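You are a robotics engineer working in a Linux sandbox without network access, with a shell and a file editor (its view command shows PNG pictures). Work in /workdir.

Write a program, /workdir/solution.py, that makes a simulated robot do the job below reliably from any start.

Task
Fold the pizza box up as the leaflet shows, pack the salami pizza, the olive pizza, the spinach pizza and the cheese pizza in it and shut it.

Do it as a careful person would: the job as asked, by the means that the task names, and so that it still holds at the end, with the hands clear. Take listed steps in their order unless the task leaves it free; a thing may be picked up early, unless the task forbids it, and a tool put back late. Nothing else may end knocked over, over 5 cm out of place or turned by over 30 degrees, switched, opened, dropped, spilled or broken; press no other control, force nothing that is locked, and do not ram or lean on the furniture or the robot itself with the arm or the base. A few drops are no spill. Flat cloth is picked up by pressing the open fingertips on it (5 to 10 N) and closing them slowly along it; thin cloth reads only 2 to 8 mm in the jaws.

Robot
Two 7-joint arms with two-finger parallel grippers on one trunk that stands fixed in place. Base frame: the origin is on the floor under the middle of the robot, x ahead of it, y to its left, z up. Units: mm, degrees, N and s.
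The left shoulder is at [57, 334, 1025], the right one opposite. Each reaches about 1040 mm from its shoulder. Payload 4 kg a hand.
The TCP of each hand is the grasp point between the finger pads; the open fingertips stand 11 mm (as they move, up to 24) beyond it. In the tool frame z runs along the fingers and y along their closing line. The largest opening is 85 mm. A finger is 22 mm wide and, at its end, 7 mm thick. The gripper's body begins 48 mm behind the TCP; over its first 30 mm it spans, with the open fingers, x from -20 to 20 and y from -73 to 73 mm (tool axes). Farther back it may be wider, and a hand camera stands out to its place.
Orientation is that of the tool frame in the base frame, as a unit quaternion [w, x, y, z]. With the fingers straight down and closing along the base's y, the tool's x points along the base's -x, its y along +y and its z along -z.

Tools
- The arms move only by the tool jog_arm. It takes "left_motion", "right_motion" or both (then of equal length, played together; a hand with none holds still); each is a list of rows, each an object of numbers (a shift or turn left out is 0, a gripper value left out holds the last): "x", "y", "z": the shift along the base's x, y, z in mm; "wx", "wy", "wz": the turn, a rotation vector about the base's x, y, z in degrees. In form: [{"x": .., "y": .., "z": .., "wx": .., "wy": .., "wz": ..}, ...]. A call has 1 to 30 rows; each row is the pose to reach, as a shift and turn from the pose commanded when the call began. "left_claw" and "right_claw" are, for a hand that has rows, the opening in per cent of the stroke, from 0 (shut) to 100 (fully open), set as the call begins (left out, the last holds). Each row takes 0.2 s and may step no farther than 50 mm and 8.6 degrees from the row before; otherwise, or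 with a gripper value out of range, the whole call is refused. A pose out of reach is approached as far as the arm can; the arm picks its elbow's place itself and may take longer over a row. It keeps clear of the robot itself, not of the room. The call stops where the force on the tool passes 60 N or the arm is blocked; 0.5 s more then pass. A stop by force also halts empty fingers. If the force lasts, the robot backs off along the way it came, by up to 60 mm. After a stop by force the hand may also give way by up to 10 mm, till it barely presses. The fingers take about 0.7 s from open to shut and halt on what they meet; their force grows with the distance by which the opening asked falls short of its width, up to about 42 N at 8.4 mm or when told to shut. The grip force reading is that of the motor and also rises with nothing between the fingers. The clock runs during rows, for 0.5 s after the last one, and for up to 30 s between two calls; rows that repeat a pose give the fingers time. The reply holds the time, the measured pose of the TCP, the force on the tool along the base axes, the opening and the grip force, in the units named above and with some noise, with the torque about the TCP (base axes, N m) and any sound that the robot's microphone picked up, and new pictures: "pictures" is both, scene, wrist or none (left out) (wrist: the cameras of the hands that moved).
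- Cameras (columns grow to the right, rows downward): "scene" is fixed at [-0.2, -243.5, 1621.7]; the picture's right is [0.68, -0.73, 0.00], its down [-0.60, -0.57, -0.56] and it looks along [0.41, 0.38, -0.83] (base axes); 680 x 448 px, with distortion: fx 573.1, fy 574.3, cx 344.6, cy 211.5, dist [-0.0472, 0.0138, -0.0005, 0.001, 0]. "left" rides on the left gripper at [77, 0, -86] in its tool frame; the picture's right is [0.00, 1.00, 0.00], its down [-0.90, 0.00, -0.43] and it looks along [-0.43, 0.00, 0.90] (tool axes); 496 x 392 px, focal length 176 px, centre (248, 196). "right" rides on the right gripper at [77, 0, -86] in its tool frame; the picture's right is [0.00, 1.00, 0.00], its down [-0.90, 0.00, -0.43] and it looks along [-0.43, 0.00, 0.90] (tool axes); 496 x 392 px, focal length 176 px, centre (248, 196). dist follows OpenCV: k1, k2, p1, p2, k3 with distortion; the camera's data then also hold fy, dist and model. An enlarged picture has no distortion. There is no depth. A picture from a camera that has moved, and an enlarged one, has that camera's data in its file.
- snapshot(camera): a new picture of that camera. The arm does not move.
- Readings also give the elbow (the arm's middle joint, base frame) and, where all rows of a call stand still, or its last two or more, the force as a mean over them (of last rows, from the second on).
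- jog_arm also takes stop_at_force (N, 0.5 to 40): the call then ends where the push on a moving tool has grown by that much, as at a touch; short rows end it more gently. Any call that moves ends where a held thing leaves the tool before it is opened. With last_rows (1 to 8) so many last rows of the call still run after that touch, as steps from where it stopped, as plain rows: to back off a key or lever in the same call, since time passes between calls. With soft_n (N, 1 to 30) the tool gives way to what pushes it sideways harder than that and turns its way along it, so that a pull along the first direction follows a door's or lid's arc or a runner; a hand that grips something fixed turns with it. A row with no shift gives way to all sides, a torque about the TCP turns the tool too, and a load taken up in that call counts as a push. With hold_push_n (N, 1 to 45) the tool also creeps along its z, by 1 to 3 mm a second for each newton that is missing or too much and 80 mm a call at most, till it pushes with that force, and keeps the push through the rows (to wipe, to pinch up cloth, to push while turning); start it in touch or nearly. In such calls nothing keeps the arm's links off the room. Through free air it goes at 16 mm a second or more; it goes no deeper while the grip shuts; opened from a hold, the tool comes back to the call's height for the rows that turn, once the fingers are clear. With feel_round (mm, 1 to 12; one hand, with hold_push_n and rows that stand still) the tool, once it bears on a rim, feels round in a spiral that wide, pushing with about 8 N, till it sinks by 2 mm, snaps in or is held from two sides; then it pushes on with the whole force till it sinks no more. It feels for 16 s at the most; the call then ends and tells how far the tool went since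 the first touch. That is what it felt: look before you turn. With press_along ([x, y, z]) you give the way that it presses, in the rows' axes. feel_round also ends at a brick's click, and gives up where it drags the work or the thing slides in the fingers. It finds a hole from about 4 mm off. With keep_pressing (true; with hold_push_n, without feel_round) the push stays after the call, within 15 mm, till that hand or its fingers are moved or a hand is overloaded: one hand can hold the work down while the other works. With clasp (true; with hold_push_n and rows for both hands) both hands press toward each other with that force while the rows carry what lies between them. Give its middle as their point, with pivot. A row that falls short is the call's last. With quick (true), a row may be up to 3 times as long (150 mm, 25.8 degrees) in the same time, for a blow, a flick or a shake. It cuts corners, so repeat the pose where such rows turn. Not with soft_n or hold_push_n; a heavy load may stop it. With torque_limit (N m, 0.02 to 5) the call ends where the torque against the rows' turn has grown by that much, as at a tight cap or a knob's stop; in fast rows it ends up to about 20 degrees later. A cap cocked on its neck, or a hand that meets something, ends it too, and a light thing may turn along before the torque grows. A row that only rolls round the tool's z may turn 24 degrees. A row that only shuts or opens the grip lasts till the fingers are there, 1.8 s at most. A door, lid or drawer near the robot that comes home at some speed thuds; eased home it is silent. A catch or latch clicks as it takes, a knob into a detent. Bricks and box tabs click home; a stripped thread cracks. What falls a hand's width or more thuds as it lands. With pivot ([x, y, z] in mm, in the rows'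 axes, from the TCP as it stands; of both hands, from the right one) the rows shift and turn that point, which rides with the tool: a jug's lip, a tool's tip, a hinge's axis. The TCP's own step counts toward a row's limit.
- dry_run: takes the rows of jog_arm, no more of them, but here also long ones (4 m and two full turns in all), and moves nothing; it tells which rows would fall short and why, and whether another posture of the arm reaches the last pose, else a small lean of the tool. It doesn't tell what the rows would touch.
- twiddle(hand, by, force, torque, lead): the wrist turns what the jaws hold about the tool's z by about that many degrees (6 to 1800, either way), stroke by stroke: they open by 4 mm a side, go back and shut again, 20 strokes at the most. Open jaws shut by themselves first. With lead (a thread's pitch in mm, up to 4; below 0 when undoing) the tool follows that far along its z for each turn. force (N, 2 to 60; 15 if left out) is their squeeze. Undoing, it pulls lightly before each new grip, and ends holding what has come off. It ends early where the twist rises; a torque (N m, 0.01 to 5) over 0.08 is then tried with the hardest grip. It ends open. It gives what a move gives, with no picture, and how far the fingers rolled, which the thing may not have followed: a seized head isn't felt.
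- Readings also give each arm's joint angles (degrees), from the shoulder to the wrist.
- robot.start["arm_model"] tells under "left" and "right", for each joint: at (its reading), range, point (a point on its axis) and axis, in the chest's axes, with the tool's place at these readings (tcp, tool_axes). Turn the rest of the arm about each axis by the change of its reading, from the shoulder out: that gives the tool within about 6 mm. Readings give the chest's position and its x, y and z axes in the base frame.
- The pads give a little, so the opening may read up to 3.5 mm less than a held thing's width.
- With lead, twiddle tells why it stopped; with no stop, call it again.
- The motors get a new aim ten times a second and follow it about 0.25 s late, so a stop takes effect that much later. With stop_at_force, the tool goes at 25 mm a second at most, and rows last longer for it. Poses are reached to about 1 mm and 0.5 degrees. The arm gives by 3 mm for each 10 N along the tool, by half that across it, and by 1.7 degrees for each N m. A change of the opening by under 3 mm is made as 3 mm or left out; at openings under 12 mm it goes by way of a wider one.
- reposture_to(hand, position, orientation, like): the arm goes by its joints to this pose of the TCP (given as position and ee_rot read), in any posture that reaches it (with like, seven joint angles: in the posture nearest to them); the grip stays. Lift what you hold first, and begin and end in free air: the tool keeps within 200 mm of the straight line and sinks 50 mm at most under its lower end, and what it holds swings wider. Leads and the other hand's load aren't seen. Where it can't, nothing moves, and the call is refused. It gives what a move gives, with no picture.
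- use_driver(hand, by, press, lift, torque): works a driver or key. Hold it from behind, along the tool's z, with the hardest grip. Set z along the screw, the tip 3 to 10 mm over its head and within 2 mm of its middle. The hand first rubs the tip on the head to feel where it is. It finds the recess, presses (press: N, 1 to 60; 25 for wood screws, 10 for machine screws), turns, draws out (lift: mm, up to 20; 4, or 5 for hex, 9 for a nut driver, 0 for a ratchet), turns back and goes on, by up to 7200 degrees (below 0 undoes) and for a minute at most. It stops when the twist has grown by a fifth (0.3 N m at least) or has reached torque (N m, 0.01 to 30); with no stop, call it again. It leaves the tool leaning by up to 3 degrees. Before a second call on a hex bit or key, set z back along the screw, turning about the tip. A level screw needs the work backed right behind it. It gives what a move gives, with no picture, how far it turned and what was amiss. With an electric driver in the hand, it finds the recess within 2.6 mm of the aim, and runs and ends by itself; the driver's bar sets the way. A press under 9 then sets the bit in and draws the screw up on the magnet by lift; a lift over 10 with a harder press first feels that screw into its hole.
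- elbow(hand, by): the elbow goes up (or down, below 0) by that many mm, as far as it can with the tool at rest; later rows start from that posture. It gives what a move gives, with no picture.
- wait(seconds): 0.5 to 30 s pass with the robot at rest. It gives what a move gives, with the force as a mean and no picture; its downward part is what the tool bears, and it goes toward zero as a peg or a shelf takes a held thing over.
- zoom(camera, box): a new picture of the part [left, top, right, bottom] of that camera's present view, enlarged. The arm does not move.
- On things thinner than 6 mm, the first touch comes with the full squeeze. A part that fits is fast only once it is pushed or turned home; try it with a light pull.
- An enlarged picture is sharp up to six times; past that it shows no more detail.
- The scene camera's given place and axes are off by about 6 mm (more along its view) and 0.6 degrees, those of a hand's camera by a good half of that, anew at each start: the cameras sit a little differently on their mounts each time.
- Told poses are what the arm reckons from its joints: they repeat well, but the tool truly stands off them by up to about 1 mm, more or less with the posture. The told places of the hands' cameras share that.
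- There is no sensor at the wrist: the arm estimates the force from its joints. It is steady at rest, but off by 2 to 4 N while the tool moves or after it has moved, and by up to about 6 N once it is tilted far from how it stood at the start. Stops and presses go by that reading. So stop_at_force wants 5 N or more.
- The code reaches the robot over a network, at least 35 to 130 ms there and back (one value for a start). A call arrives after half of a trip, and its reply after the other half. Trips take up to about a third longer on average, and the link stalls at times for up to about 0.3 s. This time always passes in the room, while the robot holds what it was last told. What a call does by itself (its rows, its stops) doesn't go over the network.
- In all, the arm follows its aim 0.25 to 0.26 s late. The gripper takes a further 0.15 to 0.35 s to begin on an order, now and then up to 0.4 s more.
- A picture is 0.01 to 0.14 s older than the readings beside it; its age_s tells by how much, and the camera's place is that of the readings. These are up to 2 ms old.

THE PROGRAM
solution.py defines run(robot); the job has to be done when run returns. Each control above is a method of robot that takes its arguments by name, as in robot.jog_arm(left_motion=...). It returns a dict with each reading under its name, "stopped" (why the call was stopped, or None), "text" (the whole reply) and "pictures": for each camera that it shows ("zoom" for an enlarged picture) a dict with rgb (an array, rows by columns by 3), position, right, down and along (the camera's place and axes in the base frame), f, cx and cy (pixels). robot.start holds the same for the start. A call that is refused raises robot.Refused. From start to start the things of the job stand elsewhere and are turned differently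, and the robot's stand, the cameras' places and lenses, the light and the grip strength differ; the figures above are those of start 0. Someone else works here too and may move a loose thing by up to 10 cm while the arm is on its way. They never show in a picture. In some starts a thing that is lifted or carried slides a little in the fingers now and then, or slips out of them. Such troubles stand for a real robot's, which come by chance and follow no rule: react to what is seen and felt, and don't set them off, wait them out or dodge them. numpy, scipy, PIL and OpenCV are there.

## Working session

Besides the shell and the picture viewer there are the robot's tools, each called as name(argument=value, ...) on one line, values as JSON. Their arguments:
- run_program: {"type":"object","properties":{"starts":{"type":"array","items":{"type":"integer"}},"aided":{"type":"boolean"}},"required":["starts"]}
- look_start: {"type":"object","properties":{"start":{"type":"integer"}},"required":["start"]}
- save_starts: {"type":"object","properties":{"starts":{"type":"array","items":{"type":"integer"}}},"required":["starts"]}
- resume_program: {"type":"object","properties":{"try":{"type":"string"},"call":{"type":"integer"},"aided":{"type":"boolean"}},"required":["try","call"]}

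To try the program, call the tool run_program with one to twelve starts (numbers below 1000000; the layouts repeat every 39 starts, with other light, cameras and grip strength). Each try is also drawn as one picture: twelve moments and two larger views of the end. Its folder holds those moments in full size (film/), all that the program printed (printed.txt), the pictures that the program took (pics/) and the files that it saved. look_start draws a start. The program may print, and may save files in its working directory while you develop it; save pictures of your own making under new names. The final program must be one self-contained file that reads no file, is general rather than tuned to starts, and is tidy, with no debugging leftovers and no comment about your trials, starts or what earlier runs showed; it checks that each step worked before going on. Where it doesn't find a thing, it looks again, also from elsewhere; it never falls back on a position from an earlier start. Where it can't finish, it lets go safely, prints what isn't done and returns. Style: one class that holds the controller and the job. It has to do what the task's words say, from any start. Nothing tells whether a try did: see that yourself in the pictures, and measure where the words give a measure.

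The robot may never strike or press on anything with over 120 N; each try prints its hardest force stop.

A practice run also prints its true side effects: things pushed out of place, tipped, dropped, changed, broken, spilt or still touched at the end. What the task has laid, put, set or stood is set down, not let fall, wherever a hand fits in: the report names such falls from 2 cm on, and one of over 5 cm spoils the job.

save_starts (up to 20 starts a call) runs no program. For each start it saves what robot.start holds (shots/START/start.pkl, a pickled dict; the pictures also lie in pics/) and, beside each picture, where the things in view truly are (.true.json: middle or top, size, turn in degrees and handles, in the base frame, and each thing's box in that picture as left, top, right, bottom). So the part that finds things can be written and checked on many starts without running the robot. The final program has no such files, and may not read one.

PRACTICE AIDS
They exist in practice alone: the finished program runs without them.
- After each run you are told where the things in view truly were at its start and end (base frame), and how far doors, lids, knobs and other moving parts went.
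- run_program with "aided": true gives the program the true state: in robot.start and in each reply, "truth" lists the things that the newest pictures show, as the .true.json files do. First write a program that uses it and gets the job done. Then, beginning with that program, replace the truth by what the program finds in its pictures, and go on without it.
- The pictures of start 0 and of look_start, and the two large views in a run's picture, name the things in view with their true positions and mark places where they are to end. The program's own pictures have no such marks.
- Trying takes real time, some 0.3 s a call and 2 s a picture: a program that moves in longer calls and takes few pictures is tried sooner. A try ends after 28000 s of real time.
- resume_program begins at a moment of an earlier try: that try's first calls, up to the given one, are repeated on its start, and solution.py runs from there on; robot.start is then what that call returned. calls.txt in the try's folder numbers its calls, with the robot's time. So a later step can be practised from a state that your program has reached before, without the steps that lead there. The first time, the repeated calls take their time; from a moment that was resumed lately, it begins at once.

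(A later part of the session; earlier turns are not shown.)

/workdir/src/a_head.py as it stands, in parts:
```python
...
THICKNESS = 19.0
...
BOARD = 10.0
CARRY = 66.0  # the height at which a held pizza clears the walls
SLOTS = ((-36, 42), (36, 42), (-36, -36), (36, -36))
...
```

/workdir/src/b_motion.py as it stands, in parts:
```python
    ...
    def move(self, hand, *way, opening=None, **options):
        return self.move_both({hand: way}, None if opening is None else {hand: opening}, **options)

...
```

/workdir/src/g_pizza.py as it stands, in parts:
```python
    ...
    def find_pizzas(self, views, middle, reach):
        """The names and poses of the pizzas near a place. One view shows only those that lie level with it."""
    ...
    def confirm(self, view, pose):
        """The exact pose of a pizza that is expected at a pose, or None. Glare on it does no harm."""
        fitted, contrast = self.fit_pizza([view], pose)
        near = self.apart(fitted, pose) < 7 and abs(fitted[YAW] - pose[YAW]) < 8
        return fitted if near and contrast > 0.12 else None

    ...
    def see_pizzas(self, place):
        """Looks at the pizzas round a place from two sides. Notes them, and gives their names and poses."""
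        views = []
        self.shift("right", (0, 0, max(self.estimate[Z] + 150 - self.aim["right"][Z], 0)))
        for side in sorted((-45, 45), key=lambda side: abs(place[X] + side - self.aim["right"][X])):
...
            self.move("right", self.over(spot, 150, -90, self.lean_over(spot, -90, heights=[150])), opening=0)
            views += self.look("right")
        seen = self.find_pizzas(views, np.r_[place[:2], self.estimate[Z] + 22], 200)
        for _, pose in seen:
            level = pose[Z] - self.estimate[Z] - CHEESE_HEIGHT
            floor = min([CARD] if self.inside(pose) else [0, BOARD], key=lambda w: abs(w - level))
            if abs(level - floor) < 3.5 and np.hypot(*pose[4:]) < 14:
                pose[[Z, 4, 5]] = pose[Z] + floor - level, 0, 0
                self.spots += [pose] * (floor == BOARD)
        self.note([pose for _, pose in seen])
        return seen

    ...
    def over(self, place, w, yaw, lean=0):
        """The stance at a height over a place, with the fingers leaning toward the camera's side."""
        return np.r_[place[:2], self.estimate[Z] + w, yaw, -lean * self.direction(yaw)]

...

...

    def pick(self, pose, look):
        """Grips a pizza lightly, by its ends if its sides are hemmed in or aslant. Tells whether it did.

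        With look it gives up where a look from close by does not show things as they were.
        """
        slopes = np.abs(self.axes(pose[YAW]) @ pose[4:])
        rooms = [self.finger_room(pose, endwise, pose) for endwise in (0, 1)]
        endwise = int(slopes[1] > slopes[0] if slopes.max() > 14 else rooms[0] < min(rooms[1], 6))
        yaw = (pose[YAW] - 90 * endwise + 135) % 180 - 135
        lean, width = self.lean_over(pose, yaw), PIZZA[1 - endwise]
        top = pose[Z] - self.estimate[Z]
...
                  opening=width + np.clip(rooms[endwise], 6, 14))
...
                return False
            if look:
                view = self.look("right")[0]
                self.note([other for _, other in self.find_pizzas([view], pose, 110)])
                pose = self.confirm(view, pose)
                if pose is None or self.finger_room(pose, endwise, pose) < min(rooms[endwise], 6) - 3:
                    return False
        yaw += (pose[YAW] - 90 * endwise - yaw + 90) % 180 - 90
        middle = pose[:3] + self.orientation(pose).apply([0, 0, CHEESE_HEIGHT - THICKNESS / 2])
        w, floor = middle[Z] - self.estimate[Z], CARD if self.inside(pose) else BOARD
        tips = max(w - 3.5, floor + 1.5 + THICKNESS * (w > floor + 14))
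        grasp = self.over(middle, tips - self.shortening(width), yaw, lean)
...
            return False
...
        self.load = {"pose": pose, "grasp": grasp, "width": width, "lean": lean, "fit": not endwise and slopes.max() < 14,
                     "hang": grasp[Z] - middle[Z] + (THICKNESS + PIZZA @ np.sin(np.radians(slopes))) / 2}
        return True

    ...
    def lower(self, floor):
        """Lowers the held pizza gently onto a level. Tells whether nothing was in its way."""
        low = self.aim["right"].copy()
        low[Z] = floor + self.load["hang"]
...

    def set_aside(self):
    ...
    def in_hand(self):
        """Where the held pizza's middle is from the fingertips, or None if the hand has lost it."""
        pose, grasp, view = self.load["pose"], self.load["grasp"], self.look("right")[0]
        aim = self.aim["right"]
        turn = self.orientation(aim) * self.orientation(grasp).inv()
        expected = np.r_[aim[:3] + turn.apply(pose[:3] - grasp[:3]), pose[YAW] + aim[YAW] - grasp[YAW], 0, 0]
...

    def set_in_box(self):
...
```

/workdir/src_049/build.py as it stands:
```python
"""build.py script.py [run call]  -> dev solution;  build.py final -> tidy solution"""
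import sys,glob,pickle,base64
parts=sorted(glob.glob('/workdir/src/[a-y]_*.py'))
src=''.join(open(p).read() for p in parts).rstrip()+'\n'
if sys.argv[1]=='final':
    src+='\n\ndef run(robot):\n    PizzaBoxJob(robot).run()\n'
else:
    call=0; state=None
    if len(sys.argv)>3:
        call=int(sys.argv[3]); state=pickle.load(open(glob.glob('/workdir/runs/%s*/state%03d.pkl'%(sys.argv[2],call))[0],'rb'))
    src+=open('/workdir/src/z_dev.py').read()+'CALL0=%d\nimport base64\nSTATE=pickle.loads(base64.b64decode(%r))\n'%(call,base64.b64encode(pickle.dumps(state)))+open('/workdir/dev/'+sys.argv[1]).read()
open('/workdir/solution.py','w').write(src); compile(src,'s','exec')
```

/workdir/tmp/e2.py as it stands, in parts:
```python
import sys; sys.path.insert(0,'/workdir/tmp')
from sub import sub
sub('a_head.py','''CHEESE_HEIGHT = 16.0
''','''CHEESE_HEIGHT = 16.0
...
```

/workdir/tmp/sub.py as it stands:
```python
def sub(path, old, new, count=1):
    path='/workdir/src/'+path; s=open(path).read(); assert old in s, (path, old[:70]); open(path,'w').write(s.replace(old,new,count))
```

resume_program(try="049_start0", call=356)

```text
start 0: the program ran to its end; ended at 1918 s after 913 calls; force stops 0; side effects: none; picture: runs/054_start0/film.png
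truly, at the start (base frame, mm): pizza box middle [486.0, 268.0, 741.0], turned 2.0 degrees; salami pizza middle [407.0, -132.0, 760.0], turned -92.0 degrees; pizza box inside top [486.0, 269.0, 743.0], turned 2.0 degrees; olive pizza middle [405.0, -48.0, 760.0], turned -90.0 degrees; spinach pizza middle [521.0, -129.0, 760.0], turned -88.0 degrees; cheese pizza middle [519.0, -45.0, 760.0], turned -86.0 degrees; serving board middle [463.0, -88.0, 745.0], turned -89.0 degrees; pizza box left side middle [371.0, 263.0, 741.0], turned to 0.0 degrees (shut 90.0, open 0.0); pizza box back wall middle [482.0, 388.0, 741.0], turned to -0.0 degrees (shut 90.0, open 0.0); green shaker lid middle [720.0, -50.0, 820.0], turned -90.0 degrees; pizza box front wall middle [491.0, 147.0, 741.0], turned to -0.0 degrees (shut 90.0, open 0.0); pizza box right side middle [602.0, 272.0, 741.0], turned to 0.0 degrees (shut 90.0, open 0.0); pizza box left back ear middle [366.0, 383.0, 741.0], turned to 0.0 degrees (shut 90.0, open 0.0); pizza box wall top middle [492.0, 120.0, 741.0], turned to -0.0 degrees (shut 90.0, open 0.0); pizza box left front ear middle [376.0, 141.0, 741.0], turned to -0.0 degrees (shut 90.0, open 0.0); pizza box right back ear middle [597.0, 392.0, 741.0], turned to 0.0 degrees (shut 90.0, open 0.0)
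truly, at the end (base frame, mm): pizza box middle [431.0, 122.0, 741.0], turned 2.0 degrees; salami pizza middle [404.0, -130.0, 760.0], turned -92.0 degrees; pizza box inside top [431.0, 124.0, 743.0], turned 2.0 degrees; olive pizza middle [406.0, -47.0, 760.0], turned -89.0 degrees; spinach pizza middle [522.0, -129.0, 760.0], turned -88.0 degrees; cheese pizza middle [523.0, -43.0, 760.0], turned -86.0 degrees; serving board middle [463.0, -88.0, 745.0], turned -89.0 degrees; pizza box wall top middle [433.0, 29.0, 790.0], turned to 88.4 degrees (shut 90.0, open 0.0); pizza box front wall middle [433.0, 25.0, 766.0], turned to 89.4 degrees (shut 90.0, open 0.0); pizza box inner wall middle [433.0, 32.0, 766.0], turned to 90.8 degrees (shut 90.0, open 0.0); pizza box lid flap middle [423.0, 397.0, 906.0], turned to 56.0 degrees (shut 90.0, open 0.0); pizza box right side middle [523.0, 125.0, 766.0], turned to 89.2 degrees (shut 90.0, open 0.0); green shaker lid middle [720.0, -50.0, 820.0], turned -90.0 degrees; oregano shaker middle [720.0, -50.0, 776.0], turned -90.0 degrees; pizza box lid middle [425.0, 327.0, 829.0], turned to -0.4 degrees (shut 90.0, open 0.0); pizza box left side middle [339.0, 120.0, 766.0], turned to 89.2 degrees (shut 90.0, open 0.0)
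truly, parts that move: pizza box left side turns from 90 (shut) to 0 (open) degrees: 0 at the start, 0 to 89.2 on the way, 89.2 at the end; pizza box back wall turns from 90 (shut) to 0 (open) degrees: -0 at the start, -0 to 39.3 on the way, 39.3 at the end; pizza box front wall turns from 90 (shut) to 0 (open) degrees: -0 at the start, -0 to 89.4 on the way, 89.4 at the end; pizza box right side turns from 90 (shut) to 0 (open) degrees: 0 at the start, 0 to 89.2 on the way, 89.2 at the end; pizza box left back ear turns from 90 (shut) to 0 (open) degrees: 0 at the start, 0 to 93.5 on the way, 93.5 at the end; pizza box wall top turns from 90 (shut) to 0 (open) degrees: -0 at the start, -0 to 88.4 on the way, 88.4 at the end; pizza box left front ear turns from 90 (shut) to 0 (open) degrees: -0 at the start, -0 to -0 on the way, -0 at the end; pizza box right back ear turns from 90 (shut) to 0 (open) degrees: 0 at the start, 0 to 93 on the way, 93 at the end
```

```bash
cd /workdir && grep -h "^AIR\|^PIZ" runs/054_start0/log.txt
```

```text
PIZ salami 65 47 LEFT 13.0 first min/max 45.1 56.4 fmax 2.8 final [45.1 45.6 45.9 47.2 47.5] [ 1 14 12 20 23] force by tens [1.6 1.4 1.4 1.7 1.5 1.8 1.6] min [0.9 0.9 0.9 0.9 1.  1. ]
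PIZ spinach 65 48 LEFT 5.0 first min/max 46.4 48.9 fmax 1.6 final [46.4 46.7 47.2 48.1 48.3 48.9 49.1] [18  7  2  6 15 19  3] force by tens [1.1 1.1 1.3 1.3 1.4 1.1 1.2] min [0.5 0.5 0.5 0.7 0.7 0.7]
PIZ olive 65 49 LEFT 12.0 first min/max 47.2 50.5 fmax 1.8 final [47.2 47.5 48.1 48.9 49.1 49.7 50. ] [ 7  8  4  2 18 24  7] force by tens [1.1 1.6 1.1 1.  1.  1.2 1. ] min [0.2 0.4 0.4 0.5 0.6 0.6]
PIZ cheese 52 48.5 LEFT 13.0 first min/max 41.3 50.0 fmax 22.5 final [46.7 47.2 47.5 48.3 48.9 49.1 49.7 50. ] [ 3 10  3  4 26 15  7  2] force by tens [1.1 1.2 1.2 1.  1.3 1.1 1.1] min [0.4 0.4 0.5 0.6 0.7 0.7]
```

```bash
cd /workdir && cat tmp/sub.py && cat > tmp/e1.py <<'EOF'
import sys; sys.path.insert(0,'/workdir/tmp')
from sub import sub
sub('g_pizza.py','''            spot = np.add(place[:2], (side, -42))
''','''            spot = np.add(place[:2], (side, 0.7 * side - 42))
''')
sub('g_pizza.py','''np.hypot(*pose[4:]) < 8:''','''np.hypot(*pose[4:]) < 14:''')
sub('g_pizza.py','''        top = pose[Z] - self.estimate[Z]
        for w in (max(CARRY, top + 40), top + 10):
            self.move("right", self.over(pose, w, yaw, lean), opening=width + np.clip(rooms[endwise], 6, 14))
            if look:
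''','''        top = pose[Z] - self.estimate[Z]
        self.move("right", self.over(pose, max(CARRY, top + 40), yaw, lean),
                  opening=width + np.clip(rooms[endwise], 6, 14))
        for close in (False, True):
            if close and not self.descend(self.over(pose, top + 10, yaw, lean)):
                return False
            if look:
''')
sub('g_pizza.py','''        self.move("right", grasp + (0, 0, top + 10 - tips, 0, 0, 0))
        if self.move("right", grasp, step=4, stop_at_force=6) and self.aim["right"][Z] > grasp[Z] + 3:
            return False
        self.move("right", *[grasp] * 4, opening=width - 6)
''','''        if not self.descend(grasp + (0, 0, top + 10 - tips, 0, 0, 0), grasp):
            return False
        self.move("right", *[grasp] * 4, opening=width - SQUEEZE)
''')
sub('g_pizza.py','''    def pick(self, pose, look):''','''    def descend(self, *way, slack=3):
        """Takes the right hand down gently. Tells whether nothing was in its way."""
        return not self.move("right", *way, step=4, stop_at_force=6) or self.aim["right"][Z] < way[-1][Z] + slack

    def pick(self, pose, look):''')
sub('g_pizza.py','''        return not self.move("right", low, low, step=4, stop_at_force=7) or self.aim["right"][Z] < low[Z] + 14
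''','''        return self.descend(low, low, slack=14)
''')
sub('g_pizza.py','''        found = [seen for _, seen in self.find_pizzas([view], expected, 20)] + [self.confirm(view, expected)]
        if found[0] is None and self.reply["right_grip_force"] < 0.45:
            return None
        return (expected if found[0] is None else found[0])[:2] - aim[:2]
''','''        seen, felt = self.confirm(view, expected), self.reply["right_grip_force"] > 0.35
        if seen is None and felt:
            seen = next((pose for _, pose in self.find_pizzas([view], expected, 20)), expected)
        return None if seen is None else seen[:2] - aim[:2]
''')
sub('a_head.py','''BOARD = 10.0
''','''SQUEEZE = 3.0  # enough to hold a pizza, too little to dent it
BOARD = 10.0
''')
EOF
python3 tmp/e1.py && python3 src/build.py all.py && cat dev/all.py dev/sum.py
```

```text
def sub(path, old, new, count=1):
    path='/workdir/src/'+path; s=open(path).read(); assert old in s, (path, old[:70]); open(path,'w').write(s.replace(old,new,count))
def script(j):
    j.run()
import sys,re,glob
for d in sorted(glob.glob('/workdir/runs/%s_*'%sys.argv[1])):
    L=open(d+'/log.txt').read().split('\n'); out=[]; last=None; mx=0; low=1
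    for l in L:
        m=re.match(r'#(\d+) (\d+)s (\w+)',l)
        if m and m.group(3) not in('hold','let_go','lift_off','hover','touch_down') and m.group(3)!=last: out.append('%s%s'%(m.group(3)[:6],m.group(1)))
        if m: last=m.group(3)
        m=re.match(r'\s+E#(\d+) [LR] \[([^\]]*)\] (\[([a-z ]+) (-?\d+)\])?.*err \[([^\]]*)\](.*)',l)
        if m:
            e=[abs(float(x)) for x in m.group(6).split()]; w=[float(x) for x in m.group(2).split(',')]
            if m.group(3):
                t=re.search(m.group(4)+r' -?\d+\((-?\d+)\)',m.group(7)); out.append('<%s%s>'%(m.group(5),'/'+t.group(1) if t else ''))
            if max(e[0],e[1])>2.5 or len(w)>1: out.append('!E%s(%.1f,%s)'%(m.group(1),max(e[:2]),w))
    print(d[-11:],' '.join(out))
```

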